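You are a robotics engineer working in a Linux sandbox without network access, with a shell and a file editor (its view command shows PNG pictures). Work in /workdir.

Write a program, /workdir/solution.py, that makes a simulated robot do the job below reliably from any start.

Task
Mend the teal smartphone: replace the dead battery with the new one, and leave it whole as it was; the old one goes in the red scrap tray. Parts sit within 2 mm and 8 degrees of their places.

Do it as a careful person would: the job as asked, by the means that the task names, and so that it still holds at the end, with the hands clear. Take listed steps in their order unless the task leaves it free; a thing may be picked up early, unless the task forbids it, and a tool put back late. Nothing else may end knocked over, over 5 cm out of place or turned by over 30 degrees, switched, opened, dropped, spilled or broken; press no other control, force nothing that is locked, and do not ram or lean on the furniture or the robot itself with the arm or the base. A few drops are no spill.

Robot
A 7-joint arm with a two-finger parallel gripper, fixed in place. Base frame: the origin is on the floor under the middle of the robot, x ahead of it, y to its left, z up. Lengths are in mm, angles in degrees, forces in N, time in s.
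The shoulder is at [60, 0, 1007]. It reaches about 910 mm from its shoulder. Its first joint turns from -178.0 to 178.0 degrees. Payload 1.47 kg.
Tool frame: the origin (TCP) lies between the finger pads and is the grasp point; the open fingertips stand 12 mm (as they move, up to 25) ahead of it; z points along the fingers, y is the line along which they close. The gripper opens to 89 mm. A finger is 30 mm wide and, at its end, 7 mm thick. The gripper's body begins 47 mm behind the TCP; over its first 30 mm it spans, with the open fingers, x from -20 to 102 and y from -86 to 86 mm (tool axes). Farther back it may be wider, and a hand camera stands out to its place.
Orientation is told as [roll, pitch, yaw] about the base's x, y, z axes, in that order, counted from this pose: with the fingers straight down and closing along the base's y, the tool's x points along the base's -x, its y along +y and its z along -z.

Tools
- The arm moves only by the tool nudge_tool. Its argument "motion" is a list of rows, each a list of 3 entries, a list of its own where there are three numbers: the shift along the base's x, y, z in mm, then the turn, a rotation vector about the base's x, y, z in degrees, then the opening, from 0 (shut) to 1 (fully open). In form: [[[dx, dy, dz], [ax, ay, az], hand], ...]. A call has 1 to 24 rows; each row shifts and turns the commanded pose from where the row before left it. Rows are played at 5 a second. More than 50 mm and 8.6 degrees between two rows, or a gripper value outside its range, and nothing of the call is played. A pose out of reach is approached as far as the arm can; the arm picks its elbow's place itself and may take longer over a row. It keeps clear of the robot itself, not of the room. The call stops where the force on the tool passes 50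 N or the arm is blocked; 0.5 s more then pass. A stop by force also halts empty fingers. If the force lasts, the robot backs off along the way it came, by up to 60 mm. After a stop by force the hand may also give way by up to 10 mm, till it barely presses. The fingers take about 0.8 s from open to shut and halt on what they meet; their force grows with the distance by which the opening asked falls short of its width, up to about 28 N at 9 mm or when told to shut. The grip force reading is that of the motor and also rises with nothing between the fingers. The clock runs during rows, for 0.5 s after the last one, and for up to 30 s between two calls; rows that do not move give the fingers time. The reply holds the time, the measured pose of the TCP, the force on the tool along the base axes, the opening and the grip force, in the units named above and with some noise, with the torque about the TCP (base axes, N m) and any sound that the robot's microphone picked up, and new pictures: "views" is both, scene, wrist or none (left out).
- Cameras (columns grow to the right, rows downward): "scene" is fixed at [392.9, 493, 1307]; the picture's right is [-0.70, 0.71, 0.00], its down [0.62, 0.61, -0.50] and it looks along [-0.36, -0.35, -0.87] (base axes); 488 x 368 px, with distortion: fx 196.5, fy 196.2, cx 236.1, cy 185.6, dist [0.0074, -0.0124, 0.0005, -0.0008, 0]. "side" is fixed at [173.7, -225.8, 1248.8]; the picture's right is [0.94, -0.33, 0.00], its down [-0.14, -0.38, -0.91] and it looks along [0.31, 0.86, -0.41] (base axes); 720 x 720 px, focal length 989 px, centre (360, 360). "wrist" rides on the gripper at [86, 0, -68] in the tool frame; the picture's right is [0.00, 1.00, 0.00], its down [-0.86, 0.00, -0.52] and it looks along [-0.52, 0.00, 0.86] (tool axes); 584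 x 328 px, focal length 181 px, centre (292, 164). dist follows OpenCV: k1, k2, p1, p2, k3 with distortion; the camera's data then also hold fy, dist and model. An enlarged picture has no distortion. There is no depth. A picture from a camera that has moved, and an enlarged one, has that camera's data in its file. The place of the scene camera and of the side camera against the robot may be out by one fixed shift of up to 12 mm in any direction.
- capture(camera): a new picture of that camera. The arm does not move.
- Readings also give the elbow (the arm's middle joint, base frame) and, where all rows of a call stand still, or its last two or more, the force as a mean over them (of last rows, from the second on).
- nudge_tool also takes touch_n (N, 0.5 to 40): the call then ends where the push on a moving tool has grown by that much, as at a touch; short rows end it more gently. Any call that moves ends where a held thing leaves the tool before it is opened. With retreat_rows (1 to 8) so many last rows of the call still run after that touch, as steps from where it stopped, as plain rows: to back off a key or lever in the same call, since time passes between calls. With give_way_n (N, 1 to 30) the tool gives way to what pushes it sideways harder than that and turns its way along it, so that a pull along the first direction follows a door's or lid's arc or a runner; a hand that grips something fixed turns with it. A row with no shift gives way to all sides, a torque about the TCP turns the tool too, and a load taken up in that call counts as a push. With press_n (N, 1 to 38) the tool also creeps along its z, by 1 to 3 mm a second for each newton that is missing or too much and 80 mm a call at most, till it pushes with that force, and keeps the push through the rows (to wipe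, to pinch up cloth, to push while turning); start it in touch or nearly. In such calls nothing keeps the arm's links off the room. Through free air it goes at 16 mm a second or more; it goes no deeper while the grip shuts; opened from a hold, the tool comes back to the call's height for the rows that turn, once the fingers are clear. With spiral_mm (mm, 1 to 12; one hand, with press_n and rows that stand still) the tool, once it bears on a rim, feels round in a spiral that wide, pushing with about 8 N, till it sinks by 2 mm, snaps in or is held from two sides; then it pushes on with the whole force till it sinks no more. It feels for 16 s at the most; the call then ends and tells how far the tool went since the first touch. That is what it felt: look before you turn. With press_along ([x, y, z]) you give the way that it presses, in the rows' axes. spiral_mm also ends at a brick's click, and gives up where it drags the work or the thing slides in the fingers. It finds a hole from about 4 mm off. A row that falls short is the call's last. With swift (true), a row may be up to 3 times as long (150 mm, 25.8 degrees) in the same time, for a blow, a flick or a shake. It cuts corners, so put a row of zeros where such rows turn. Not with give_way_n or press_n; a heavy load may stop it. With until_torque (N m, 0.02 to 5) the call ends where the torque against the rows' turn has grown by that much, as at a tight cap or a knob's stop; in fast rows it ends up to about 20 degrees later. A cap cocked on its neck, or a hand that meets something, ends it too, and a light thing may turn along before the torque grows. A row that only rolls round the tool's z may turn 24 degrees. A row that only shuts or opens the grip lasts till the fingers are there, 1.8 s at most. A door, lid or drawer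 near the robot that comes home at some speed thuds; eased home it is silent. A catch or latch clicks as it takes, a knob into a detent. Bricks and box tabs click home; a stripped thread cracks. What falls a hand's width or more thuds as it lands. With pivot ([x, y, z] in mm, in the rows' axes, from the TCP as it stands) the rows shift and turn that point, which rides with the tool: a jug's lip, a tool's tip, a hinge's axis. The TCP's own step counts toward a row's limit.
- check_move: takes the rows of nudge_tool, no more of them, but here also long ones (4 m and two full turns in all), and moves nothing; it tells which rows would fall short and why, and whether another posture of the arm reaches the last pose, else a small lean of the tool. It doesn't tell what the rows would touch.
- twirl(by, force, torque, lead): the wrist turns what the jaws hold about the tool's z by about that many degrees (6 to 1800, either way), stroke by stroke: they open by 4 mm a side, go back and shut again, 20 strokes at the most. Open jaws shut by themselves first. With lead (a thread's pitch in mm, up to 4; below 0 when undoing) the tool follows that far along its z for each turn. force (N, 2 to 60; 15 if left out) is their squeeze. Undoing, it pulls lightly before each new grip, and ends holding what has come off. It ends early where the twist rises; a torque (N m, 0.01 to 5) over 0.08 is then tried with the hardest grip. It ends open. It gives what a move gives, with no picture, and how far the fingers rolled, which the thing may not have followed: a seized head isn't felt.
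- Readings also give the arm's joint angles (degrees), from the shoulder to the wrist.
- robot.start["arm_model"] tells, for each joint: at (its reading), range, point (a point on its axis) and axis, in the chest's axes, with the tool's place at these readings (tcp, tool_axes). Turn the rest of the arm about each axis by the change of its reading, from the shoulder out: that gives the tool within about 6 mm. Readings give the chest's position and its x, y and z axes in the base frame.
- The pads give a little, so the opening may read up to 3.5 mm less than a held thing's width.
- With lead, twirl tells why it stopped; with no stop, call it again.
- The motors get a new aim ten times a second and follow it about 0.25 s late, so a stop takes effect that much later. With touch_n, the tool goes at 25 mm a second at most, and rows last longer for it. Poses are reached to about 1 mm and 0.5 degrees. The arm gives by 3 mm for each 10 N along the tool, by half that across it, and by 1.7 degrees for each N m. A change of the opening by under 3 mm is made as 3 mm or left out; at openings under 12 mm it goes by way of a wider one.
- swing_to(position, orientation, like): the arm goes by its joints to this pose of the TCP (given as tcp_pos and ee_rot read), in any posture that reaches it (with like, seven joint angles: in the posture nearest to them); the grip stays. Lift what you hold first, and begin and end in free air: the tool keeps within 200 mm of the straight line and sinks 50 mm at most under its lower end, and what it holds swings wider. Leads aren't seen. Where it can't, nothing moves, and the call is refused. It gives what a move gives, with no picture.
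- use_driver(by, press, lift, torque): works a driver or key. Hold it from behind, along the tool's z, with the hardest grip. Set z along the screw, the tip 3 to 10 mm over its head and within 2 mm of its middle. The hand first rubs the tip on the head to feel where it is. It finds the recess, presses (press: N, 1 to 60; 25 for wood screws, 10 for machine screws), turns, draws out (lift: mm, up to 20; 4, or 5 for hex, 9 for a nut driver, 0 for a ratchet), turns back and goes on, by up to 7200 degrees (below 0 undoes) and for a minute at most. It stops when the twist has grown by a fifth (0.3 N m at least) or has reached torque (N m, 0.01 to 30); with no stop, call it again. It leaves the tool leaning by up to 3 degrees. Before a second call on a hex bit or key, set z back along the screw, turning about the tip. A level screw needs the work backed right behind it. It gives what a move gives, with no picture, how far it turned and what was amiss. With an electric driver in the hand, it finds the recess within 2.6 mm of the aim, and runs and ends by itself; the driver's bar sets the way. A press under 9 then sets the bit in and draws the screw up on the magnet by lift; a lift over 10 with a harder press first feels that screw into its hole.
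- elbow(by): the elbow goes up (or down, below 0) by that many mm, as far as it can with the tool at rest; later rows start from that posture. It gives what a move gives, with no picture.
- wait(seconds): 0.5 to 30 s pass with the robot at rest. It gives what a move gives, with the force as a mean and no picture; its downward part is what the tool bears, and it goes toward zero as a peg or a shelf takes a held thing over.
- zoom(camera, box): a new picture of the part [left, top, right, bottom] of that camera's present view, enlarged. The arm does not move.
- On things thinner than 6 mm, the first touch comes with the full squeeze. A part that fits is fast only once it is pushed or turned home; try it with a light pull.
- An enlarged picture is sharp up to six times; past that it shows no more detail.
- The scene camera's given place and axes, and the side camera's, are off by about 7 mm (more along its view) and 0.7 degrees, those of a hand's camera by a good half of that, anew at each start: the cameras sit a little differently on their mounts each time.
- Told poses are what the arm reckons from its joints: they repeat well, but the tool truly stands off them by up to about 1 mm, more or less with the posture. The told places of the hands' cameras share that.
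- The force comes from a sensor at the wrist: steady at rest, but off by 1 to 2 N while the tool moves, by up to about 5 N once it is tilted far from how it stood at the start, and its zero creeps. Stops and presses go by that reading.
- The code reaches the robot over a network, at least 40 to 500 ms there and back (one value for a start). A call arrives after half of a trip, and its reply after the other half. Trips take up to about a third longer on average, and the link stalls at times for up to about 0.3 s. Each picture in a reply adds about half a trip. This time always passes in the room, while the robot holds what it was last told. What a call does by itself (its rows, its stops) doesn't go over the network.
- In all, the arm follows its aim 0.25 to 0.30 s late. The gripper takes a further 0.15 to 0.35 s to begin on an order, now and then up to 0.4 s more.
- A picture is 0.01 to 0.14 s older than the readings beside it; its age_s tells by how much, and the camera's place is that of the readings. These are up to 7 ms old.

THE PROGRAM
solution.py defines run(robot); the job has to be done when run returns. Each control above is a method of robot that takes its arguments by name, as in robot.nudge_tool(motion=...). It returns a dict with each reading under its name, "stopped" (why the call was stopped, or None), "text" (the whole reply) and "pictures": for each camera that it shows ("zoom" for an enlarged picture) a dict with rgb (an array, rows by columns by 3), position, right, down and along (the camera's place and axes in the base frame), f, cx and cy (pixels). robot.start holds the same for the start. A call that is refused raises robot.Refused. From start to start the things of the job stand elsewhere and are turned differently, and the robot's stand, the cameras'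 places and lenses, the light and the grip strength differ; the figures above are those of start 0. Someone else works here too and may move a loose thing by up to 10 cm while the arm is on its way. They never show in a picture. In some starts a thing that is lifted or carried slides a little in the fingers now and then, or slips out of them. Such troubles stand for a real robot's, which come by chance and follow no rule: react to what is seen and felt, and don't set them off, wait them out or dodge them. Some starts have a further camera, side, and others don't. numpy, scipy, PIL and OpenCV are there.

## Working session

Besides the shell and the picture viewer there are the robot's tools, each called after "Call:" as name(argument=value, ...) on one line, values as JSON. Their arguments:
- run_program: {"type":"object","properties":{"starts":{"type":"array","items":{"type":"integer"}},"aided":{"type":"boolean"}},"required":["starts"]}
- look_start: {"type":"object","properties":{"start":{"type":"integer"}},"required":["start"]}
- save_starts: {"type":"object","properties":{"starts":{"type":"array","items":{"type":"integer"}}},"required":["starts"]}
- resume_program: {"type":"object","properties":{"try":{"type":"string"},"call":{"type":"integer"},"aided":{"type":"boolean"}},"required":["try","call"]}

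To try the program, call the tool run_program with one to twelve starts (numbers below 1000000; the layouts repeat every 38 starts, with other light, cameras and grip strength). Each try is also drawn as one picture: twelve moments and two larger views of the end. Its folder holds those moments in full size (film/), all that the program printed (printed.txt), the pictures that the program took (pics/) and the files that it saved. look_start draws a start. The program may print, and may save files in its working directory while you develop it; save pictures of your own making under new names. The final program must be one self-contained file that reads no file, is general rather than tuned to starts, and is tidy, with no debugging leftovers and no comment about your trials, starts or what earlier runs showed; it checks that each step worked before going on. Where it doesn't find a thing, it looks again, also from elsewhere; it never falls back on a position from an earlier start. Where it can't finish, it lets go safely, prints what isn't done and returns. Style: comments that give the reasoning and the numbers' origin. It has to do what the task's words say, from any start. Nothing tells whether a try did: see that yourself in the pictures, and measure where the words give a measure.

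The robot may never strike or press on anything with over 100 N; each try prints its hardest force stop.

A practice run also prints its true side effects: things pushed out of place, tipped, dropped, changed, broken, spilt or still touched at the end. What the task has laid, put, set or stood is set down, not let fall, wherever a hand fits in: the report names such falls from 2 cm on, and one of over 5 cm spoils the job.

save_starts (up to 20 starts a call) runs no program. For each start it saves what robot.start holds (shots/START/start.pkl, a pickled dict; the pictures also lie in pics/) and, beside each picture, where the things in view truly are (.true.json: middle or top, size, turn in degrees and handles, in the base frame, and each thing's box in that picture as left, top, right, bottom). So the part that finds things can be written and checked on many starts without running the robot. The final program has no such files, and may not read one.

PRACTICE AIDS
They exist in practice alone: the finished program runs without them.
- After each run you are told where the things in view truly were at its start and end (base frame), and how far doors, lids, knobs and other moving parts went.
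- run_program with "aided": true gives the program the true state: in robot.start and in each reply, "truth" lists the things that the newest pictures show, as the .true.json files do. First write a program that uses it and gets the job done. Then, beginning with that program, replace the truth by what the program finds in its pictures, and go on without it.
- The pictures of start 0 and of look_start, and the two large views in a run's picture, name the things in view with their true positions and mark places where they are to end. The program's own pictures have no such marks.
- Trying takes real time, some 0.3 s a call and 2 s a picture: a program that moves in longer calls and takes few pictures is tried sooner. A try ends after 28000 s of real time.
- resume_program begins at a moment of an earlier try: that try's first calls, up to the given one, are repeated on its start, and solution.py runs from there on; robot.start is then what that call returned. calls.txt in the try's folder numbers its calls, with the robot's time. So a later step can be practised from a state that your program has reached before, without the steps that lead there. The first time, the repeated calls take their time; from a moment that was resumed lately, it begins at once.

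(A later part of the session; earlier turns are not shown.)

```bash
cd /workdir && ls && cat dev/build.sh && wc -l src/*.py && cat src/10_geom.py src/20_parts.py
```

```text
__pycache__
dev
pics
runs
shots
solution.py
src
start0
#!/bin/sh
cd /workdir
cat src/*.py > solution.py
[ "$1" = final ] || cat dev/hooks.py >> solution.py
python3 -m py_compile solution.py
   76 src/10_geom.py
  135 src/20_parts.py
  147 src/30_vision.py
  177 src/40_arm.py
  491 src/50_job.py
 1026 total
import math
from dataclasses import dataclass

import cv2
import numpy as np
from scipy import ndimage, signal
from scipy.optimize import least_squares
from scipy.spatial.transform import Rotation

# --------------------------------------------------------------------------
# Frames. A pose is a 4 x 4 matrix in mm; angles are in degrees.
# --------------------------------------------------------------------------

UP = np.array([0.0, 0.0, 1.0])


def pose(shift=(0, 0, 0), turn=(0, 0, 0)):
    """The pose with this origin and this rotation vector."""
    T = np.eye(4)
    T[:3, :3] = Rotation.from_rotvec(np.asarray(turn, float), degrees=True).as_matrix()
    T[:3, 3] = shift
    return T


def level(point, yaw):
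    return pose(point, (0, 0, yaw))


def spin(yaw):
    return level((0, 0, 0), yaw)


def inv(T):
    return np.linalg.inv(T)


def apply(T, points):
    return np.asarray(points, float) @ T[:3, :3].T + T[:3, 3]


def turn_of(T):
    return Rotation.from_matrix(T[:3, :3]).as_rotvec(degrees=True)


def numbers(T):
    return np.r_[T[:3, 3], turn_of(T)]


def yaw_of(T):
    return math.degrees(math.atan2(T[1, 0], T[0, 0]))


def slope_of(T):
    return math.degrees(math.acos(np.clip(T[2, 2], -1, 1)))


def flat(T):
    return level(T[:3, 3], yaw_of(T))


def shifted(T, by):
    return pose(by) @ T


def at_height(T, z):
    return shifted(T, (z - T[2, 3]) * UP)


def wrap(angle, period=360.0):
    return (angle + period / 2) % period - period / 2


def unit(v):
    return v / np.linalg.norm(v, axis=-1, keepdims=True)


# --------------------------------------------------------------------------
# The things of the job. Each has its origin in the middle of its top face, y
# toward the phone's camera end, z up. All sizes were measured on the parts, in
# close pictures from several sides and by touch.
# --------------------------------------------------------------------------

MAT_RGB = np.array([100.0, 130.0, 108.0])   # pictures are balanced so that the mat reads this

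# For finding things roughly: hue and its tolerance, then the range of saturation.
# Glare adds white, which lowers the saturation but keeps the hue.
COLOURS = {
    "mat": (137, 25, 0.10, 0.40),
    "teal": (183, 18, 0.17, 1),
    "blue": (222, 16, 0.25, 1),
    "orange": (25, 9, 0.30, 1),
    "red": (2, 11, 0.35, 1),
    "grey": (0, 180, 0, 0.14),
}

# For finding edges exactly: mixes of R, G and B that are higher inside a shape than outside.
COOL = (-1, 0, 1)           # teal or blue against anything else
WARM = (1, -0.5, -0.5)      # orange or red
METAL = (1, -1, 0.3)        # any grey against green; the mat reads 0 in light and shade alike
GREEN = (-1, 1, 0)
DARK = (-0.6, -0.4, 0)
AMBER = (0.3, 0.7, -1)      # orange, against the red tray too
RED = (1, -0.3, 0)          # the red label, white lettering and all, against dark grey


def rectangle(centre, width, length, mix, wall=0.0, fillet=0.0, corner=1.5):
    """Edge points on a level rectangle, each as x, y, z, outward x and y, height of
    the wall under it, radius of its fillet, colour mix. Corners are left out."""
    rows = []
    for nx, ny in ((-1, 0), (1, 0), (0, 1), (0, -1)):
        half = (length if nx else width) / 2 - corner
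        for s in np.linspace(-half, half, round(3 * math.sqrt(half))):
            point = np.add(centre, (nx * width / 2 + s * ny, ny * length / 2 + s * nx, 0))
            rows.append([*point, nx, ny, wall, fillet, *mix])
    return np.array(rows)


def circle(centre, radius, mix):
    angles = np.linspace(0, 2 * np.pi, round(9 * math.sqrt(radius)), endpoint=False)
    return np.array([[*np.add(centre, (radius * c, radius * s, 0)), c, s, 0, 0, *mix]
                     for c, s in zip(np.cos(angles), np.sin(angles))])


@dataclass(eq=False)
class Thing:
    name: str
    size: tuple                 # width (the jaws take it across this), length, height
    edges: list
    patches: list               # colour, x, y, width, length, weight: its rough look from above
    period: int = 360           # it looks the same when turned by this
    seat: tuple = (0, 0, 0)     # its origin in the phone's frame
    depth: float = 0            # fingertips go this far below its top, 1.2 mm short of the floor
    lean: float = 0             # of the hand, about the jaws' line
    room: float = 0             # how far along it the fingers may sit off the middle in the phone
    snap: float = 0             # the most it is pushed to make its clips catch; 0: it has none

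    def __post_init__(self):
        self.edges = np.vstack(self.edges)

    def corners(self, margin=0.0):
        w, l, h = self.size
        return np.array([(x * (w / 2 + margin), y * (l / 2 + margin), z)
                         for x in (-1, 1) for y in (-1, 1) for z in (0, -h)])


def battery_tab():
    edges = rectangle((5.95, 35.6, 0), 10, 13.2, AMBER, corner=1)
    return edges[edges[:, 4] > -1]          # its near end runs into the cell


# The phone's frame is that of its seated cover.
COVER = Thing(
    "cover", (59, 124, 8),
    [rectangle((0, 0, 0), 59, 124, COOL, wall=8, fillet=0.1, corner=10),
     circle((-15.1, 47.66, 0.15), 6.63, METAL), circle((-15.1, 47.66, 0.15), 4.89, DARK),
     circle((-3.06, 47.68, 0), 2.12, METAL)],
    [("teal", 0, 0, 59, 124, 2), ("teal", 0, 0, 85, 150, -1.7),
     ("teal", -15, 47.7, 12, 12, -0.2), ("teal", 15, -47.7, 12, 12, 0.2)],
    depth=6.5, room=15, snap=36)

# The closed phone from afar: the cover, with mat around it.
PHONE = Thing("phone", COVER.size, [COVER.edges], COVER.patches + [("mat", 0, 0, 170, 230, 0.8)])

COIL = Thing(
    "coil plate", (48, 50, 6),
    [circle((0, 0, 0), 20.05, WARM), circle((0, 0, 0), 8.84, np.negative(WARM)),
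     rectangle((0, 0, 0), 48, 50, DARK, wall=1.2, corner=2)],
    [("orange", 0, 0, 34, 34, 1.6), ("orange", 0, 0, 13, 13, -0.5), ("orange", 0, 0, 60, 60, -0.9),
     ("mat", 0, 0, 48, 50, -1)],
    period=180, seat=(0, -12.6, -1.9), depth=4.8, room=8)

# Upright fingers (30 mm wide) would stand on the battery and the camera module. Leaned by
# 30 degrees, only a corner of each goes down, into the 6 mm gap between the bracket's ribs.
BRACKET = Thing(
    "connector bracket", (36, 12, 4.5),
    [rectangle((0, 0, 0), 35.7, 11.95, METAL, corner=1)],
    [("grey", 0, 0, 36, 12, 1.5), ("grey", 0, 0, 50, 26, -1.5)],
    period=180, seat=(0, 26.5, -1.8), depth=3.4, lean=30, room=1.2, snap=26)

DEAD_BATTERY = Thing(
    "dead battery", (42, 58, 4.6),
    [battery_tab(), rectangle((0, -9.55, 0), 30.6, 12.1, RED, corner=1),
     rectangle((0, 0, 0), 42, 58, DARK, wall=4.6, fillet=0.75, corner=8)],
    [("orange", 6, 35.6, 10, 13, 0.3), ("red", 0, -9.55, 30, 12, 0.7), ("red", 0, 0, 42, 58, -0.5),
     ("grey", 0, 0, 42, 58, 0.45), ("grey", 0, -9.55, 30, 12, -0.3)],
    seat=(0, -12.6, -3.6), depth=3.3, room=3.5)

NEW_BATTERY = Thing(
    "new battery", (42, 58, 4.6),
    [battery_tab(), rectangle((0, 0, 0), 42, 58, COOL, wall=4.6, fillet=0.75, corner=2)],
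    [("blue", 0, 0, 42, 58, 1.7), ("blue", 0, 0, 62, 78, -1.4), ("orange", 6, 35.6, 10, 13, 0.3)],
    seat=DEAD_BATTERY.seat, depth=3.3, room=3.5)

TRAY = Thing(
    "scrap tray", (120, 110, 25),
    [rectangle((0, 0, 0), 120, 110, WARM, wall=14, fillet=1, corner=15)],
    [("red", 0, 0, 120, 110, 2.3), ("red", 0, 0, 160, 150, -2.3)],
    period=180)

# What stays in the open phone, in the phone's frame: camera module, lens, shield, board edges.
BOARD = np.vstack([
    rectangle((-15, 47.5, -2.1), 13, 13, METAL), circle((-15, 47.5, -1.44), 3.98, DARK),
    rectangle((11.57, 46.96, -4.64), 19, 13, METAL),
    [row for row in rectangle((0, 40, -6.1), 50, 36, GREEN) if row[3]]])

BENCH = 740                 # a usual bench height; only a first guess for the search
PHONE_HEIGHT = 39           # of the cover's top over the mat, in its fixture
FOOT = (96, 170)            # the fixture's foot plate
TRAY_DEPTH = 21             # from the rim to the floor
```

```bash
cd /workdir && cat src/30_vision.py src/40_arm.py
```

```text
# --------------------------------------------------------------------------
# Seeing. Colour patches say roughly where a thing is; fitting its edges in an
# enlarged picture then gives its pose to one or two tenths of a millimetre.
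# --------------------------------------------------------------------------


BLUR = 0.22     # no edge is sharper than this: the parts' own are rounded


def camera_pose(picture):
    T = pose(picture["position"])
    axes = np.column_stack([picture[key] for key in ("right", "down", "along")])
    T[:3, :3] = Rotation.from_matrix(axes).as_matrix()
    return T


class View:
    """A picture with the pose of its camera."""

    def __init__(self, picture, at, gains=np.ones(3)):
        # Clipping after the balance keeps burnt-out white white.
        self.rgb = np.minimum(picture["rgb"] * gains, 255 * gains.min()).astype(np.float32)
        self.pose = at
        self.eye = at[:3, 3]
        self.focal = picture["f"]
        self.centre = np.array([picture["cx"], picture["cy"]])

    def sample(self, points):
        """The colours at a grid of points in space, and which of them are in the picture."""
        p = apply(inv(self.pose), points)
        q = p[..., :2] / np.maximum(p[..., 2:], 1e-3) * self.focal + self.centre - 0.5
        seen = ((q >= 0) & (q <= np.array(self.rgb.shape[1::-1]) - 1)).all(-1) & (p[..., 2] > 0)
        q = (q * seen[..., None]).astype(np.float32)
        return cv2.remap(self.rgb, q[..., 0], q[..., 1], cv2.INTER_LINEAR), seen

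    def colour_maps(self, points):
        rgb, seen = self.sample(points)
        hue, saturation, _ = cv2.split(cv2.cvtColor(rgb, cv2.COLOR_RGB2HSV))
        return {name: (seen & (abs(wrap(hue - middle)) <= spread)
                       & (saturation >= low) & (saturation <= high)).astype(np.float32)
                for name, (middle, spread, low, high) in COLOURS.items()}


def grid(T, radius, cell):
    """Points on the square of that half width around a frame's origin, in its plane."""
    s = np.arange(-math.ceil(radius / cell), math.ceil(radius / cell) + 1) * cell
    x, y = np.meshgrid(s, s)
    return apply(T, np.dstack([x, y, 0 * x]))


def stamp(x, y, width, length, yaw, radius, cell):
    """A rectangle with soft borders, turned by yaw about the middle of a small grid."""
    p = grid(level((0, 0, 0), -yaw), radius, cell)
    inside = np.clip((np.array([width, length]) / 2 - abs(p[..., :2] - (x, y))) / cell + 0.5, 0, 1)
    return inside.prod(-1).astype(np.float32)


def search(view, thing, centre, radius, heights, count):
    """The poses near a point, best first, at which the picture has the thing's colours."""
    extent = max(math.hypot(abs(x) + w / 2, abs(y) + l / 2) for _, x, y, w, l, _ in thing.patches)
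    cell = max(max(thing.size) / 30, radius / 120)
    yaws = np.arange(0, thing.period, 6)
    kernels = {}
    for colour, *shape, weight in thing.patches:
        # Turned by half a turn, since a convolution turns it back.
        patch = np.array([stamp(*shape, yaw + 180, extent, cell) for yaw in yaws])
        kernels[colour] = kernels.get(colour, 0) + weight * patch / patch.sum((1, 2), keepdims=True)
    found, rim = [], math.ceil(extent / cell)
    for z in heights:
        points = grid(pose((*centre[:2], z)), radius + extent, cell)
        maps = view.colour_maps(points)
        scores = sum(signal.fftconvolve(maps[c][None], k, "valid", axes=(1, 2)) for c, k in kernels.items())
        points = points[rim:-rim, rim:-rim]
        best = scores.max(0) * (np.linalg.norm(points[..., :2] - centre[:2], axis=-1) <= radius)
        for _ in range(count):
            i = np.unravel_index(best.argmax(), best.shape)
            if best[i] > 0.25:              # a perfect likeness scores about 1
                found.append((best[i], level(points[i], yaws[scores[:, i[0], i[1]].argmax()])))
            best[np.linalg.norm(points - points[i], axis=-1) < extent / 2] = 0
    return [T for _, T in sorted(found, key=lambda f: -f[0])]


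def silhouette(edges, T, eye):
    """Where edges show from the eye: a wall that faces it shows down to its foot. Returns
    points on the outline, the directions across and along it, and how far to trust each
    point: a wall's foot lies in shadow and seems up to 0.4 mm off."""
    out, up = edges[:, 3:5] @ T[:3, :2].T, T[:3, 2]
    wall, fillet = edges[:, 5:6], edges[:, 6:7]
    along = np.cross(up, out)
    p = apply(T, edges[:, :3]) - fillet * (out + up)
    foot = (((eye - p) * out).sum(1, keepdims=True) > fillet) * np.maximum(wall - 2 * fillet, 0)
    p -= foot * up
    across = unit(np.cross(eye - p, along))
    across *= np.sign((across * out).sum(1, keepdims=True))
    return p + fillet * across, across, along, np.where(foot[:, 0] > 1.5, 0.1, 1)


def match(view, points, across, along, mixes, reach, pixel):
    """For each outline point, the offset (mm) and height of the best colour step within reach."""
    ds = max(0.8 * pixel, reach / 10, BLUR) / 2
    s = np.arange(-int(reach / ds) - 5, int(reach / ds) + 6) * ds
    profile, seen = 0, True
    for a in (-0.5, 0, 0.5):
        rgb, inside = view.sample((points + a * along)[:, None] + s[:, None] * across[:, None])
        profile = profile + (rgb * mixes[:, None]).sum(2) / 3
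        seen = seen & inside.all(1)
    # Scaled by sigma * sqrt(2 pi), the derivative's peak is the height of the step.
    drop = -ndimage.gaussian_filter1d(profile, 2, axis=1, order=1) * 5
    peaks = (drop[:, 1:-1] >= drop[:, :-2]) & (drop[:, 1:-1] > drop[:, 2:]) & (abs(s[1:-1]) <= reach)
    merit = peaks * drop[:, 1:-1] * np.exp(-0.5 * (s[1:-1] / reach) ** 2)
    k, i = merit.argmax(1) + 1, np.arange(len(points))
    before, peak, after = drop[i, k - 1], drop[i, k], drop[i, k + 1]
    between = np.clip(0.5 * (before - after) / np.minimum(before - 2 * peak + after, -1e-6), -1, 1)
    return s[k] + ds * between, peak * (merit.max(1) > 0) * seen


def fit(view, edges, guess, spread, reach=4.0):
    """The pose near a guess that lays the edges on the picture's, and the share that it
    lays there. spread: how far off the guess may be, along and about its own axes."""
    T, prior = guess, np.array(spread, float) ** -2
    pixel = np.linalg.norm(apply(guess, edges[:, :3]) - view.eye, axis=1).mean() / view.focal
    doubt = max(0.3, pixel)         # of one edge point
    for reach in np.maximum(reach * 0.62 ** np.arange(6), max(0.6, 2 * pixel)):
        points, across, along, trust = silhouette(edges, T, view.eye)
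        offset, step = match(view, points, across, along, edges[:, 7:], reach, pixel)
        normal = across @ T[:3, :3]
        J = np.hstack([normal, np.radians(np.cross(apply(inv(T), points), normal))])
        moved, x = numbers(inv(guess) @ T), np.zeros(6)
        for scale in np.maximum(reach / np.arange(1, 5), max(0.12, pixel / 2)):
            # Steps under 4 grey levels are grain. Stray matches lose weight round by round.
            w = trust * np.clip((step - 4) / 10, 0, 1) / (1 + ((offset - J @ x) / scale) ** 2) ** 2
            w /= doubt ** 2
            x = np.linalg.solve(J.T @ (J * w[:, None]) + np.diag(prior), J.T @ (w * offset) - prior * moved)
        T = T @ pose(x[:3], x[3:])
    return T, np.mean((step > 7) & (abs(offset - J @ x) < doubt))


def best(fits):
    return max(fits, key=lambda f: f[1], default=(None, 0))


def recognise(view, thing, guesses, spread):
    """The best fit from these guesses, each in every quarter turn that looks different."""
    return best(fit(view, thing.edges, T @ spin(turn), spread, 6)
                for T in guesses for turn in range(0, thing.period, 90))


# --------------------------------------------------------------------------
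# The arm. The "hand" is the tool's frame turned so that it reads like a part:
# origin at the TCP, x along the jaws' travel, y toward the camera, z up.
# --------------------------------------------------------------------------

FULL_GAP = 88.9             # finger_gap with the jaws fully open
FINGER_HALF_WIDTH = 15
SLIDING_FORCE = 6           # twice what a part without clips needs to slide into its seat
STILL = (np.zeros(3), np.zeros(3))


class Setback(Exception):
    """A step has not worked. It may be tried again."""


def finger_reach(gap):
    """How far the fingertips stand ahead of the TCP. The fingers swing on 55 mm
    links, which gives the data sheet's 12 mm when open and 25 mm when shut."""
    return math.sqrt(55 ** 2 - (gap / 2 - 9) ** 2) - 29.7


class Arm:
    def __init__(self, robot):
        self.robot = robot
        self.snapped = False
        self.note(robot.start)
        self.opening = min(1.0, self.gap / FULL_GAP)
        self.held = None
        self.tare = self.force
        self.shoulder = np.add(robot.start["chest position"], (60, 0, 0))
        self.lens = robot.start["pictures"]["wrist"]
        self.camera = inv(self.hand) @ camera_pose(self.lens)   # on the hand; calibrated later
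        self.gains = np.ones(3)                                 # white balance

    def note(self, reply):
        tool = pose(reply["tcp_pos"])
        tool[:3, :3] = Rotation.from_euler("xyz", reply["ee_rot"], degrees=True).as_matrix()
        self.hand = tool @ spin(90)
        self.gap = reply["finger_gap"]
        self.force = np.array(reply.get("mean force", reply["wrist_force"]))
        self.joints = np.array(reply["joint angles"])
        self.snapped |= "snap" in str(reply.get("heard"))

    def play(self, steps, **options):
        """Plays (shift, turn) steps. False if the arm was stopped on the way."""
        rows = [[list(map(float, d)), list(map(float, w)), self.opening] for d, w in steps]
        for first in range(0, len(rows), 24):
            reply = self.robot.nudge_tool(motion=rows[first:first + 24], **options)
            self.note(reply)
            if self.held and (not self.fits(self.held) or "left the tool" in reply["text"]):
                self.held = None
                raise Setback("it slipped out of the fingers")
            if "out of reach" in reply["text"]:
                raise Setback("the arm does not reach that far")
            if reply["stopped"]:
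                return False
        return True

    def fits(self, part):
        """Whether the jaws stand at this part's width. The pads give by up to 3.5 mm."""
        return -4 < self.gap - part.size[0] < 1.5

    def bearing(self, T):
        x, y = T[:2, 3] - self.shoulder[:2]
        return math.degrees(math.atan2(y, x))

    def distance(self, points):
        return np.linalg.norm(points[..., :2] - self.shoulder[:2], axis=-1)

    def move(self, goal, step=40.0, rest=1, **options):
        """A straight move. It turns the way round that keeps the last joint in its range."""
        start = self.hand
        yaw = wrap(yaw_of(goal) - yaw_of(start))
        roll = self.joints[6] + wrap(self.bearing(goal) - self.bearing(start)) - yaw
        yaw += roll - wrap(roll)
        lean = turn_of(inv(spin(yaw) @ start) @ goal)
        way = goal[:3, 3] - start[:3, 3]
        n = math.ceil(max(np.linalg.norm(way) / step, (abs(yaw) + np.linalg.norm(lean)) / 8, 1))
        path = [spin(yaw * k / n) @ start @ pose(turn=lean * k / n) for k in range(n + 1)]
        steps = [(way / n, turn_of(b @ inv(a))) for a, b in zip(path, path[1:])]
        return self.play(steps + [STILL] * rest, **options)

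    def go(self, goal, step=40.0):
        if not self.move(goal, step):
            raise Setback("the arm was stopped on its way")

    def untwist(self):
        """Brings the elbow back over the line from shoulder to hand. It wanders some 20 degrees
        a round trip, and from far out it may whip round when the hand nears the robot. Each
        swing takes back 30 degrees at most, which keeps the (upright) hand within about 10 mm."""
        for _ in range(6):
            q, bearing = self.joints, self.bearing(self.hand)
            if abs(q[2]) < 10:
                return
            upright = (bearing, q[1] * math.cos(math.radians(q[2])), 0, q[3], 0, q[5],
                       wrap(bearing - yaw_of(self.hand) - 90))
            like = q + (upright - q) * min(1, 30 / abs(q[2]))
            angles = Rotation.from_matrix((self.hand @ spin(-90))[:3, :3]).as_euler("xyz", degrees=True)
            try:
                self.note(self.robot.swing_to(position=self.hand[:3, 3].tolist(),
                                              orientation=angles.tolist(), like=like.tolist()))
            except self.robot.Refused:
                return

    def rise(self, z, step=40.0):
        if self.hand[2, 3] < z - 2:
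            self.go(at_height(self.hand, z), step)

    def feel(self, goal, step):
        """Moves toward a goal in steps of this size; True if it meets something first. The
        force reading wavers by 1 to 2 N in motion, so a touch counts when it comes twice."""
        for _ in range(8):
            before = self.hand[:3, 3]
            if self.move(goal, step, rest=0, touch_n=2.5):
                return False
            if np.linalg.norm(self.hand[:3, 3] - before) < 1:
                break
            step = 1
        return True

    def settle(self, goal, tolerance):
        """Homes in on a pose. The joints move in steps that are up to 1 mm at the hand,
        so correcting the whole error at once would overshoot."""
        for _ in range(6):
            error, turn = goal[:3, 3] - self.hand[:3, 3], turn_of(goal @ inv(self.hand))
            if (abs(error) <= tolerance).all() and np.linalg.norm(turn) < 0.3:
                return
            self.play([(0.65 * error, 0.65 * turn)])

    def push(self, force, lowest, highest):
        """Pushes down with up to this force, until a clip snaps or the TCP is at its lowest,
        but only lightly above the highest. Returns the height reached, with the load taken off.

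        The arm gives 3 mm per 10 N along the tool and 1.5 mm across it. Following most of
        the side force lets a part slide down its chamfers and leaves it unstrained."""
        self.snapped = False
        for _ in range(40):
            load = self.force - self.tare
            limit = force if self.hand[2, 3] < highest else SLIDING_FORCE
            if load[2] >= limit or self.snapped or self.hand[2, 3] <= lowest:
                break
            down = np.clip((limit - load[2]) / 4, 1, 2) if load[2] > 3 else 1
            self.play([((*0.12 * load[:2], -down), np.zeros(3)), STILL, STILL])
        height = self.hand[2, 3]
        for _ in range(20):
            load = self.force - self.tare
            if load[2] < 2.5:
                break
            self.play([((*0.12 * load[:2], np.clip(load[2] / 3.5, 1, 5)), np.zeros(3)), STILL, STILL])
        return height

    def zero_force(self):
        self.play([STILL] * 2)
        self.tare = self.force

    def set_gap(self, gap):
        self.held = None
        self.opening = float(np.clip(gap / FULL_GAP, 0, 1))
        self.play([STILL] * 2)

    def wide_view(self):
        picture = self.robot.capture(camera="wrist")["pictures"]["wrist"]
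        return View(picture, self.hand @ self.camera, self.gains)

    def close_view(self, points):
        """The closest picture (six times at most) that holds these points."""
        size = np.array(self.lens["rgb"].shape[1::-1])
        p = apply(inv(self.hand @ self.camera), points)
        q = p[:, :2] / np.maximum(p[:, 2:], 1) * self.lens["f"] + (self.lens["cx"], self.lens["cy"])
        q = np.clip(q, 0, size)
        half = size * np.clip((np.ptp(q, axis=0) / size).max(), 1 / 6, 1) / 2
        middle = np.clip((q.min(0) + q.max(0)) / 2, half, size - half)
        box = [int(round(b)) for b in (*(middle - half), *(middle + half))]
        picture = self.robot.zoom(camera="wrist", box=box)["pictures"]["zoom"]
        return View(picture, self.hand @ self.camera, self.gains)
```

```bash
cd /workdir && cat src/50_job.py
```

```text
# --------------------------------------------------------------------------
# The job.
# --------------------------------------------------------------------------

HOVER = 50          # TCP over the phone's top when empty: even leaned fingers clear it by 20 mm
CARRY = 6           # a carried part's underside over the phone's top: 45 mm over the mat
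REACH = 700         # from the shoulder; with upright fingers the arm is stretched at 720 mm
BACK = 30           # parts are put no farther back than this: the leaflet stands behind the phone
FINGER_PLAY = 4.5   # between each open finger and the part
FINGER_ROOM = 13    # that play and a finger's thickness
MAP_CELL = 2        # of the map of the mat
TRIES = 6

# Hand poses (see Job.beside) that show the whole mat, each past other sides of the things on it.
LOOKOUTS = [(70, 45, 140, 0), (170, -30, 140, 0), (30, -110, 140, 0), (130, 20, 140, -90)]

# Where to aim, off the seat's middle, while a part does not go in.
AIMS = [(0, 0, 0), (0, 0.8, 0), (0, -0.8, 0), (0.8, 0, 0), (-0.8, 0, 0)]

# How far a guess may be off: along x, y, z, then about them.
RESTING = (5, 5, 0.15, 0.2, 0.2, 4)     # on a support of known height
LYING = (5, 5, 4, 0.3, 0.3, 4)
ANYHOW = (6, 6, 6, 6, 6, 6)
HELD = (0.5, 2, 0.7, 1, 0.5, 0.7)
BOLTED = (1, 1, 0.3, 0.1, 0.1, 0.25)


def grasp(part):
    """The hand's pose on a part, in the part's frame."""
    lean = pose(turn=(part.lean, 0, 0))
    lowest = apply(lean, (0, -FINGER_HALF_WIDTH * bool(part.lean), -finger_reach(part.size[0])))
    return shifted(lean, -lowest - part.depth * UP)


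class Job:
    def __init__(self, robot):
        self.robot = robot
        self.arm = Arm(robot)
        self.phone = None       # the phone's frame
        self.tray = None
        self.places = {}        # where each part was last known to be
        self.spots = {}         # where each part was laid aside
        self.grip = None        # the held part's pose in the hand

    @property
    def top(self):
        return self.phone[2, 3]

    @property
    def mat(self):
        return self.top - PHONE_HEIGHT

    def seat(self, part):
        return self.phone @ pose(part.seat)

    def beside(self, x, y, z, yaw=0):
        """A pose in the phone's frame, with x counted toward the robot."""
        side = np.sign(apply(inv(self.phone), self.arm.shoulder)[0])
        return self.phone @ level((side * x, y, z), yaw)

    # ---- Getting to know the bench ----

    def spot_phone(self):
        """Looks for the phone from where the hand is. The leaflet's drawings have its colour,
        but no mat around them and not its size, so each candidate's edges are checked."""
        arm = self.arm
        for rough in search(arm.wide_view(), PHONE, arm.shoulder, 850, [BENCH + PHONE_HEIGHT], 3):
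            view = arm.close_view(apply(rough, COVER.corners(30)))
            heights = rough[2, 3] + np.arange(-60, 61, 20)
            guesses = search(view, COVER, rough[:3, 3], 90, heights, 1)[:3]
            T, share = recognise(view, COVER, guesses, (8, 8, 20, 0.5, 0.5, 5))
            if share > 0.6:
                return flat(T)
        return None

    def find_phone(self):
        arm = self.arm
        arm.set_gap(FULL_GAP)
        self.phone = self.spot_phone()
        if self.phone is None:
            # Look again toward what the fixed camera takes for the phone, then to either side.
            scene = self.robot.capture(camera="scene")["pictures"]["scene"]
            hints = search(View(scene, camera_pose(scene)), PHONE, arm.shoulder, 850,
                           [BENCH + PHONE_HEIGHT], 1)
            ahead = arm.bearing(hints[0] if hints else arm.hand)
            for bearing in ahead + np.array([0, -15, 15, -35]):
                point = apply(level(arm.shoulder, bearing), (400, 0, 0))
                arm.go(level((*point[:2], arm.hand[2, 3]), yaw_of(arm.hand)))
                self.phone = self.spot_phone()
                if self.phone is not None:
                    break
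            else:
                raise Setback("the phone is not to be seen")
        # Come in high, over the phone's lower end and the robot's side, away from the leaflet.
        arm.go(level((*self.beside(80, -40, 0)[:2, 3], arm.hand[2, 3]), yaw_of(arm.hand)))
        # Most of the ring from 100 to 130 mm around the phone is bare mat.
        points = grid(at_height(self.phone, self.mat), 130, 4)
        rgb, seen = self.look_out(0).sample(points)
        ring = seen & (np.linalg.norm(points - points.mean((0, 1)), axis=-1) > 100)
        greener = rgb[..., 1] / (rgb[..., [0, 2]].mean(-1) + 1)
        mat = ring & (greener > np.median(greener[ring]))
        arm.gains = arm.gains * MAT_RGB / np.median(rgb[mat], axis=0)

    def look_out(self, k):
        """The view from one of the lookouts. With a part in the fingers the hand stays low."""
        arm, goal = self.arm, self.beside(*LOOKOUTS[k])
        if arm.held:
            self.carry(arm.held, goal)
        else:
            arm.rise(self.top + HOVER)
            arm.go(goal)
            arm.untwist()
        return arm.wide_view()

    def calibrate(self):
        """The camera sits several mm off its told place. Views of the cover with the hand
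        turned and shifted give all of that error but its height; a touch gives the height."""
        arm, hands, seen = self.arm, [], []
        for x, y, yaw in ((0, -45, 0), (0, 0, -45), (0, 0, 45), (25, 0, 0), (0, 0, 0)):
            arm.go(self.beside(x, y, HOVER + 15, yaw))
            view = arm.close_view(apply(self.phone, COVER.corners(14)))
            guesses = search(view, COVER, self.phone[:3, 3], 25, self.top + np.array([-10, 0, 10]), 1)
            T, share = recognise(view, COVER, guesses[:2], (8, 8, 15, 1, 1, 5))
            if share > 0.65:
                hands.append(arm.hand)
                seen.append(inv(view.pose) @ fit(view, COVER.edges, T, ANYHOW, 1)[0])
        if len(seen) < 4:
            raise Setback("the cover is not to be made out from close by")
        top = self.touch(self.phone, 25)

        def misfit(x):
            """Each view's disagreement with a camera and a phone pose, over its usual scatter."""
            camera, phone = arm.camera @ pose(x[:3], x[3:6]), level((*x[6:8], top), x[8])
            errors = [numbers(inv(phone) @ hand @ camera @ T) for hand, T in zip(hands, seen)]
            return np.r_[np.ravel(errors / np.array([0.2, 0.2, 0.3, 0.12, 0.25, 0.2])), x[3:6] / 0.5]

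        x = least_squares(misfit, np.r_[np.zeros(6), self.phone[:2, 3], yaw_of(self.phone)]).x
        if abs(misfit(x)).max() > 8:
            raise Setback("the views of the cover disagree")
        arm.camera, self.phone = arm.camera @ pose(x[:3], x[3:6]), level((*x[6:8], top), x[8])
        self.places = {part: self.seat(part) for part in (COVER, COIL, BRACKET, DEAD_BATTERY)}

    def touch(self, T, doubt):
        """The height of the surface at a frame's origin, felt with the shut fingers."""
        arm, reach = self.arm, finger_reach(0)
        arm.go(at_height(T, max(T[2, 3] + reach + doubt, self.top + HOVER - 10)))
        arm.set_gap(0)
        arm.zero_force()
        if not (arm.feel(shifted(T, (reach + 3) * UP), 2.5)
                or arm.feel(shifted(T, (reach - doubt) * UP), 1.5)):
            raise Setback("there is nothing to be felt where the part should be")
        return arm.hand[2, 3] - reach

    # ---- Finding things ----

    def hand_for(self, part, T):
        """The hand's pose to take a part; turned round if its camera would near the leaflet."""
        hands = [T @ spin(turn) @ grasp(part) for turn in (0, 180)]
        back = apply(inv(self.phone) @ hands[0], (0, 110, 0))[1]
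        return hands[1] if back > BACK + 120 else hands[0]

    def hover(self, hand):
        arm = self.arm
        if abs(arm.joints[2]) > 35:         # the elbow has wandered; it is put right up there
            self.look_out(0)
        arm.rise(self.top + HOVER)
        if arm.gap < FULL_GAP - 3:          # the fingers would be in the picture
            arm.set_gap(FULL_GAP)
        arm.go(at_height(hand, self.top + HOVER))

    def heights(self, part):
        """Where its top may be: lying on the mat, on the battery's rest, in or on the phone."""
        return self.mat + part.size[2] + np.array([0, 12, 24, 35])

    def measure(self, view, part, guess):
        """A part's pose in a close view: where it is expected, else flat nearby, else aslant."""
        found = best(fit(view, part.edges, guess, RESTING, reach) for reach in (1.5, 4))
        if found[1] > 0.8:
            return found
        guesses = search(view, part, guess[:3, 3], 40, self.heights(part), 1)
        T, share = recognise(view, part, guesses[:3], LYING)
        if T is None:
            return found
        on_mat = at_height(flat(T), self.heights(part)[0])
        if abs(T[2, 3] - on_mat[2, 3]) < 2.5:
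            T, share = fit(view, part.edges, on_mat, RESTING)
        slants = [pose(turn=(a, b, 0)) for a in (-20, 0, 20) for b in (-20, 0, 20)]
        aslant = best(fit(view, part.edges, T @ slant, ANYHOW) for slant in slants if share < 0.8)
        # A less likely pose has to fit clearly better.
        for other in ((T, share), aslant):
            if other[1] > found[1] + 0.15:
                found = other
        return found

    def sight(self, part, guess):
        """A part's pose as seen from right above it, or None if it is not about there."""
        for _ in range(3):
            self.hover(self.hand_for(part, flat(guess)))
            T, share = self.measure(self.arm.close_view(apply(guess, part.corners(14))), part, guess)
            if share < 0.45:
                return None
            # A part that looks the same both ways round is taken to have turned the lesser way.
            if abs(wrap(yaw_of(T) - yaw_of(guess))) > part.period / 2:
                T = T @ spin(180)
            off = inv(guess) @ T
            if np.linalg.norm(off[:3, 3]) < 8 and abs(yaw_of(off)) < 10:
                break
            guess = T
        return T

    def candidates(self, part):
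        """Places to try: where it last was, then whatever looks like it from each lookout."""
        if part in self.places:
            yield self.places[part]
        for k in range(len(LOOKOUTS)):
            found = search(self.look_out(k), part, self.phone[:3, 3], 330, self.heights(part)[::2], 2)
            yield from [T for T in found if self.arm.distance(T[:3, 3]) < REACH + 15][:3]

    def locate(self, part):
        for guess in self.candidates(part):
            T = self.sight(part, guess)
            if T is not None:
                self.places[part] = T
                return T
        raise Setback("it is not to be seen")

    def see_tray(self, view):
        """Notes where the tray seems to be; True if its rim is clearly there."""
        guesses = search(view, TRAY, self.phone[:3, 3], 330, [self.mat + TRAY.size[2]], 2)
        T, share = recognise(view, TRAY, guesses, RESTING)
        if T is not None:
            self.tray = T
        return share > 0.55

    def see_board(self):
        """The phone's frame as seen now: the arm's reckoning varies by up to 1 mm with its posture."""
        view = self.arm.close_view(apply(self.phone, [(x, y, -4) for x in (-30, 30) for y in (30, 60)]))
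        T, share = fit(view, BOARD, self.phone, BOLTED, 1.5)
        return T if share > 0.4 else self.phone

    def see_grip(self, part):
        """Measures how the part sits in the fingers, where it may have slid or swung."""
        expected = self.arm.hand @ self.grip
        view = self.arm.close_view(apply(expected, part.corners(6)))
        T, share = fit(view, part.edges, expected, HELD, 1.5)
        slides = [pose((0, y, z), (swing, 0, 0))
                  for y in (-5, 0, 5) for z in (0, -2.5) for swing in (-14, -7, 0, 7, 14)]
        other, better = best(fit(view, part.edges, expected @ s, HELD, 3) for s in slides if share < 0.85)
        if better > share + 0.1:
            T, share = other, better
        if share > 0.4:
            self.grip = inv(self.arm.hand) @ T
        return share > 0.4

    def free_spot(self, part):
        """A place to lay a part. Where room is short, more views first show what lies
        hidden behind things; only then is the margin cut."""
        points = grid(at_height(self.phone, self.mat), 280, MAP_CELL)
        green = np.zeros(points.shape[:2], bool)
        for k, margin in enumerate((10, 10, 10, 6, 3, 1)):
            if k < 3:
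                green |= ndimage.median_filter(self.look_out(k).colour_maps(points)["mat"], 3) > 0
            spot = self.room_for(part, points, green, margin) if green.any() else None
            if spot is not None:
                return spot
        raise Setback("there is no free place on the mat")

    def room_for(self, part, points, green, margin):
        """The nearest pose with the part on bare mat and nothing in the fingers' way, if any.
        The fingers may stand beyond the mat's border."""
        labels, _ = ndimage.label(green)
        bare = labels == np.bincount(labels[green]).argmax()
        border = cv2.convexHull(cv2.findNonZero(bare.astype(np.uint8)))
        whole = cv2.fillConvexPoly(np.zeros(bare.shape, np.uint8), border, 1)
        taken = ndimage.binary_erosion(whole, iterations=2) & ~bare
        for other, T in self.places.items():
            if other is not part:           # the fingers have to get at the others again
                p = abs(apply(inv(T), points))
                taken |= (p[..., 0] < other.size[0] / 2 + FINGER_ROOM) & (p[..., 1] < FINGER_HALF_WIDTH)
        x, y, _ = np.moveaxis(apply(inv(self.phone), points), -1, 0)
        taken |= (abs(x) < FOOT[0] / 2) & (abs(y) < FOOT[1] / 2)
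        allowed = (self.arm.distance(points) < REACH) & (y < BACK)

        def meets(obstacles, width, length, yaw):
            shape = stamp(0, 0, width + 2 * margin, length + 2 * margin, yaw, 90, MAP_CELL)
            return signal.fftconvolve(obstacles, shape, "same") > 0.5

        w, l, h = part.size
        spots = []
        for yaw in range(-120, 60, 15):     # the last joint has about this much room each way
            clash = (meets(taken | ~bare, w, l, yaw)
                     | meets(taken, w + 2 * FINGER_ROOM, 2 * FINGER_HALF_WIDTH, yaw))
            cost = np.where(allowed & ~clash, np.hypot(x, y) + abs(yaw) / 3, np.inf)
            i = np.unravel_index(cost.argmin(), cost.shape)
            spots.append((cost[i], level(points[i] + h * UP, yaw_of(self.phone) + yaw)))
        cost, spot = min(spots, key=lambda s: s[0])
        return spot if cost < np.inf else None

    # ---- Handling ----

    def take(self, part):
        """Picks up a part that has just been located."""
        arm, T = self.arm, self.places[part]
        goal = self.hand_for(part, T)
        arm.set_gap(part.size[0] + 2 * FINGER_PLAY)
        arm.go(at_height(goal, arm.hand[2, 3]))
        above = shifted(goal, (part.depth + 3) * UP)
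        if arm.feel(above, 5):
            raise Setback("something is in the fingers' way")
        arm.settle(above, (0.45, 0.45, 1))
        if arm.feel(goal, 2) and arm.hand[2, 3] > goal[2, 3] + 1:
            raise Setback("the fingers do not get down beside it")
        arm.settle(goal, (1, 1, 0.4))
        arm.set_gap(0)
        if not arm.fits(part):
            arm.set_gap(max(arm.gap, part.size[0]) + 2 * FINGER_PLAY)
            raise Setback("the fingers did not close on it")
        arm.held, self.grip = part, inv(arm.hand) @ T
        # Squeezing frees the clips, so it comes out with no pull to speak of.
        if not arm.move(shifted(arm.hand, 9 * UP), 3, rest=0, touch_n=20):
            arm.set_gap(part.size[0] + 2 * FINGER_PLAY)
            raise Setback("it does not come away")

    def carry(self, part, T):
        """Takes the held part over a place, low enough that a slip would do no harm."""
        arm, z = self.arm, self.top + CARRY + part.size[2]
        try:
            arm.rise(arm.hand[2, 3] + z - (arm.hand @ self.grip)[2, 3], 20)
            arm.go(at_height(T, z) @ inv(self.grip), 25)
        finally:
            self.places[part] = at_height(flat(arm.hand @ self.grip), self.heights(part)[0])

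    def release(self, part, z):
        """Lets go of a part that bears on its support, with its top at that height."""
        self.places[part] = at_height(flat(self.arm.hand @ self.grip), z)
        self.arm.set_gap(part.size[0] + 2 * FINGER_PLAY)
        self.arm.go(shifted(self.arm.hand, 12 * UP), 6)

    def set_down(self, part, T):
        """Lowers the held part until it touches, and lets go if that is at the right height."""
        arm = self.arm
        self.carry(part, T)
        self.see_grip(part)
        goal = T @ inv(self.grip)
        touched = arm.feel(shifted(goal, 4 * UP), 5) or arm.feel(shifted(goal, -4 * UP), 1.5)
        if not touched or arm.hand[2, 3] > goal[2, 3] + 3.5:
            raise Setback("the place is not free")
        self.release(part, T[2, 3])

    # ---- The steps. Each begins from whatever an earlier try has left. ----

    def on_mat(self, part):
        T = self.locate(part)
        return T[2, 3] < self.heights(part)[0] + 2 and slope_of(T) < 3

    def park(self, part):
        spot = self.spots.pop(part) if part in self.spots else self.free_spot(part)
        if not self.arm.held:
            if self.on_mat(part):
                return
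            self.take(part)
        self.set_down(part, spot)
        self.spots[part] = spot
        if not self.on_mat(part):
            raise Setback("it does not lie on the mat")

    def in_tray(self, part):
        corners = apply(inv(self.tray) @ self.locate(part), part.corners())
        return (abs(corners[:, :2]) < np.divide(TRAY.size[:2], 2)).all() and corners[:, 2].max() < -5

    def tray_spot(self, part):
        """Square to the tray and across the phone, which keeps the camera off the leaflet.
        With its tab, a battery's middle lies 6.6 mm from its origin."""
        yaw = yaw_of(self.phone) - 90 + wrap(yaw_of(self.tray) - yaw_of(self.phone), 90)
        return level(self.tray[:3, 3], yaw) @ pose((0, -6.6, part.size[2] - TRAY_DEPTH))

    def scrap(self, part):
        arm = self.arm
        if not any(self.see_tray(self.look_out(k)) for k in range(len(LOOKOUTS))):
            raise Setback("the tray is not to be seen")
        if not arm.held:
            if self.in_tray(part):
                return
            self.take(part)
        for _ in range(4):          # the tray may be moved while the hand is on its way
            aim = self.tray
            self.carry(part, self.tray_spot(part))
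            if self.see_tray(arm.wide_view()) and np.linalg.norm((self.tray - aim)[:2, 3]) < 10:
                break
        else:
            raise Setback("the tray is not under the hand")
        self.set_down(part, self.tray_spot(part))
        if not self.in_tray(part):
            raise Setback("it is not in the tray")

    def install(self, part):
        if self.arm.held:           # it would not go in: lay it down for a fresh grip
            self.park(part)
        self.locate(part)
        self.take(part)
        if not any(self.insert(part, aim) for aim in AIMS):
            raise Setback("it does not go down into its seat")
        self.release(part, self.seat(part)[2, 3])
        self.check_seat(part)

    def insert(self, part, aim):
        """Lowers the held part into its seat and pushes it home; False if it stays high."""
        arm = self.arm
        # Right over its seat the cover would hide the board.
        self.carry(part, self.seat(part) @ pose((0, -42 if part is COVER else 0, 0)))
        seat = self.see_board() @ pose(part.seat)
        if part is COVER:
            self.carry(part, seat)
        if not self.see_grip(part):
            raise Setback("it is not to be made out in the fingers")
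        # The fingertips have 1.2 mm to the floor; a swing of 4 degrees takes 1 mm of that.
        off = grasp(part) @ self.grip
        if abs(off[1, 3]) > part.room or off[2, 3] > 1 or np.linalg.norm(turn_of(off)) > 4:
            raise Setback("it sits askew in the fingers")
        goal = seat @ pose(aim) @ inv(self.grip)
        above = shifted(goal, (part.size[2] + 1.5) * UP)
        arm.feel(above, 3)
        arm.settle(above, (0.3, 0.3, 1))
        arm.zero_force()
        arm.feel(shifted(goal, 1.5 * UP), 1)
        return self.press_home(part, goal[2, 3])

    def press_home(self, part, z):
        """Pushes on a part that is home with the TCP at that height. Before its clips catch,
        it stands up to 1.6 mm high; if it is well above that, it is on a rim and is not forced."""
        highest = z + (2.6 if part.snap else 1.2)
        height = self.arm.push(part.snap or SLIDING_FORCE, z - 2, highest)
        return self.arm.snapped or height < highest

    def check_seat(self, part):
        """Sees that the part is in its place, and feels that it is all the way down."""
        T = self.sight(part, self.seat(part))
        if T is None:
            raise Setback("it is not in the phone")
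        self.places[part] = T
        seat = self.seat(part) if part is COVER else self.see_board() @ pose(part.seat)
        off = inv(seat) @ T
        if np.linalg.norm(off[:2, 3]) > 1.6 or abs(wrap(yaw_of(off), part.period)) > 3:
            raise Setback("it lies beside its seat")
        limit = self.seat(part)[2, 3] + 0.8
        if self.touch(seat, 5) > limit:
            self.press_home(part, seat[2, 3] + finger_reach(0))
            if self.touch(seat, 5) > limit:
                raise Setback("it stands proud of its seat")

    def persist(self, what, step, *parts):
        """Does a step, trying again after a setback. False if no try works."""
        for _ in range(TRIES):
            try:
                step(*parts)
                print("Done:", what)
                return True
            except Setback as setback:
                print(f"Setback ({what}): {setback}")
        return False

    def stand_clear(self):
        """Lays down what is still in the fingers and lifts the hand away."""
        arm, part = self.arm, self.arm.held
        if part and not self.persist(f"lay down the {part.name}", self.park, part) and arm.held:
            arm.feel(shifted(arm.hand, -60 * UP), 2)
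            self.release(part, self.mat)
        if self.phone is not None:
            arm.rise(self.top + 130)


def run(robot):
    job = Job(robot)
    # The leaflet's order.
    steps = [
        ("find the phone", job.find_phone),
        ("calibrate the hand camera", job.calibrate),
        ("take off the cover", job.park, COVER),
        ("take out the coil plate", job.park, COIL),
        ("take out the connector bracket", job.park, BRACKET),
        ("put the dead battery in the scrap tray", job.scrap, DEAD_BATTERY),
        ("fit the new battery", job.install, NEW_BATTERY),
        ("refit the connector bracket", job.install, BRACKET),
        ("refit the coil plate", job.install, COIL),
        ("refit the cover", job.install, COVER),
    ]
    for k, step in enumerate(steps):
        if not job.persist(*step):
            print("Not done:", "; ".join(what for what, *_ in steps[k:]))
            break
    job.persist("stand clear", job.stand_clear)
```

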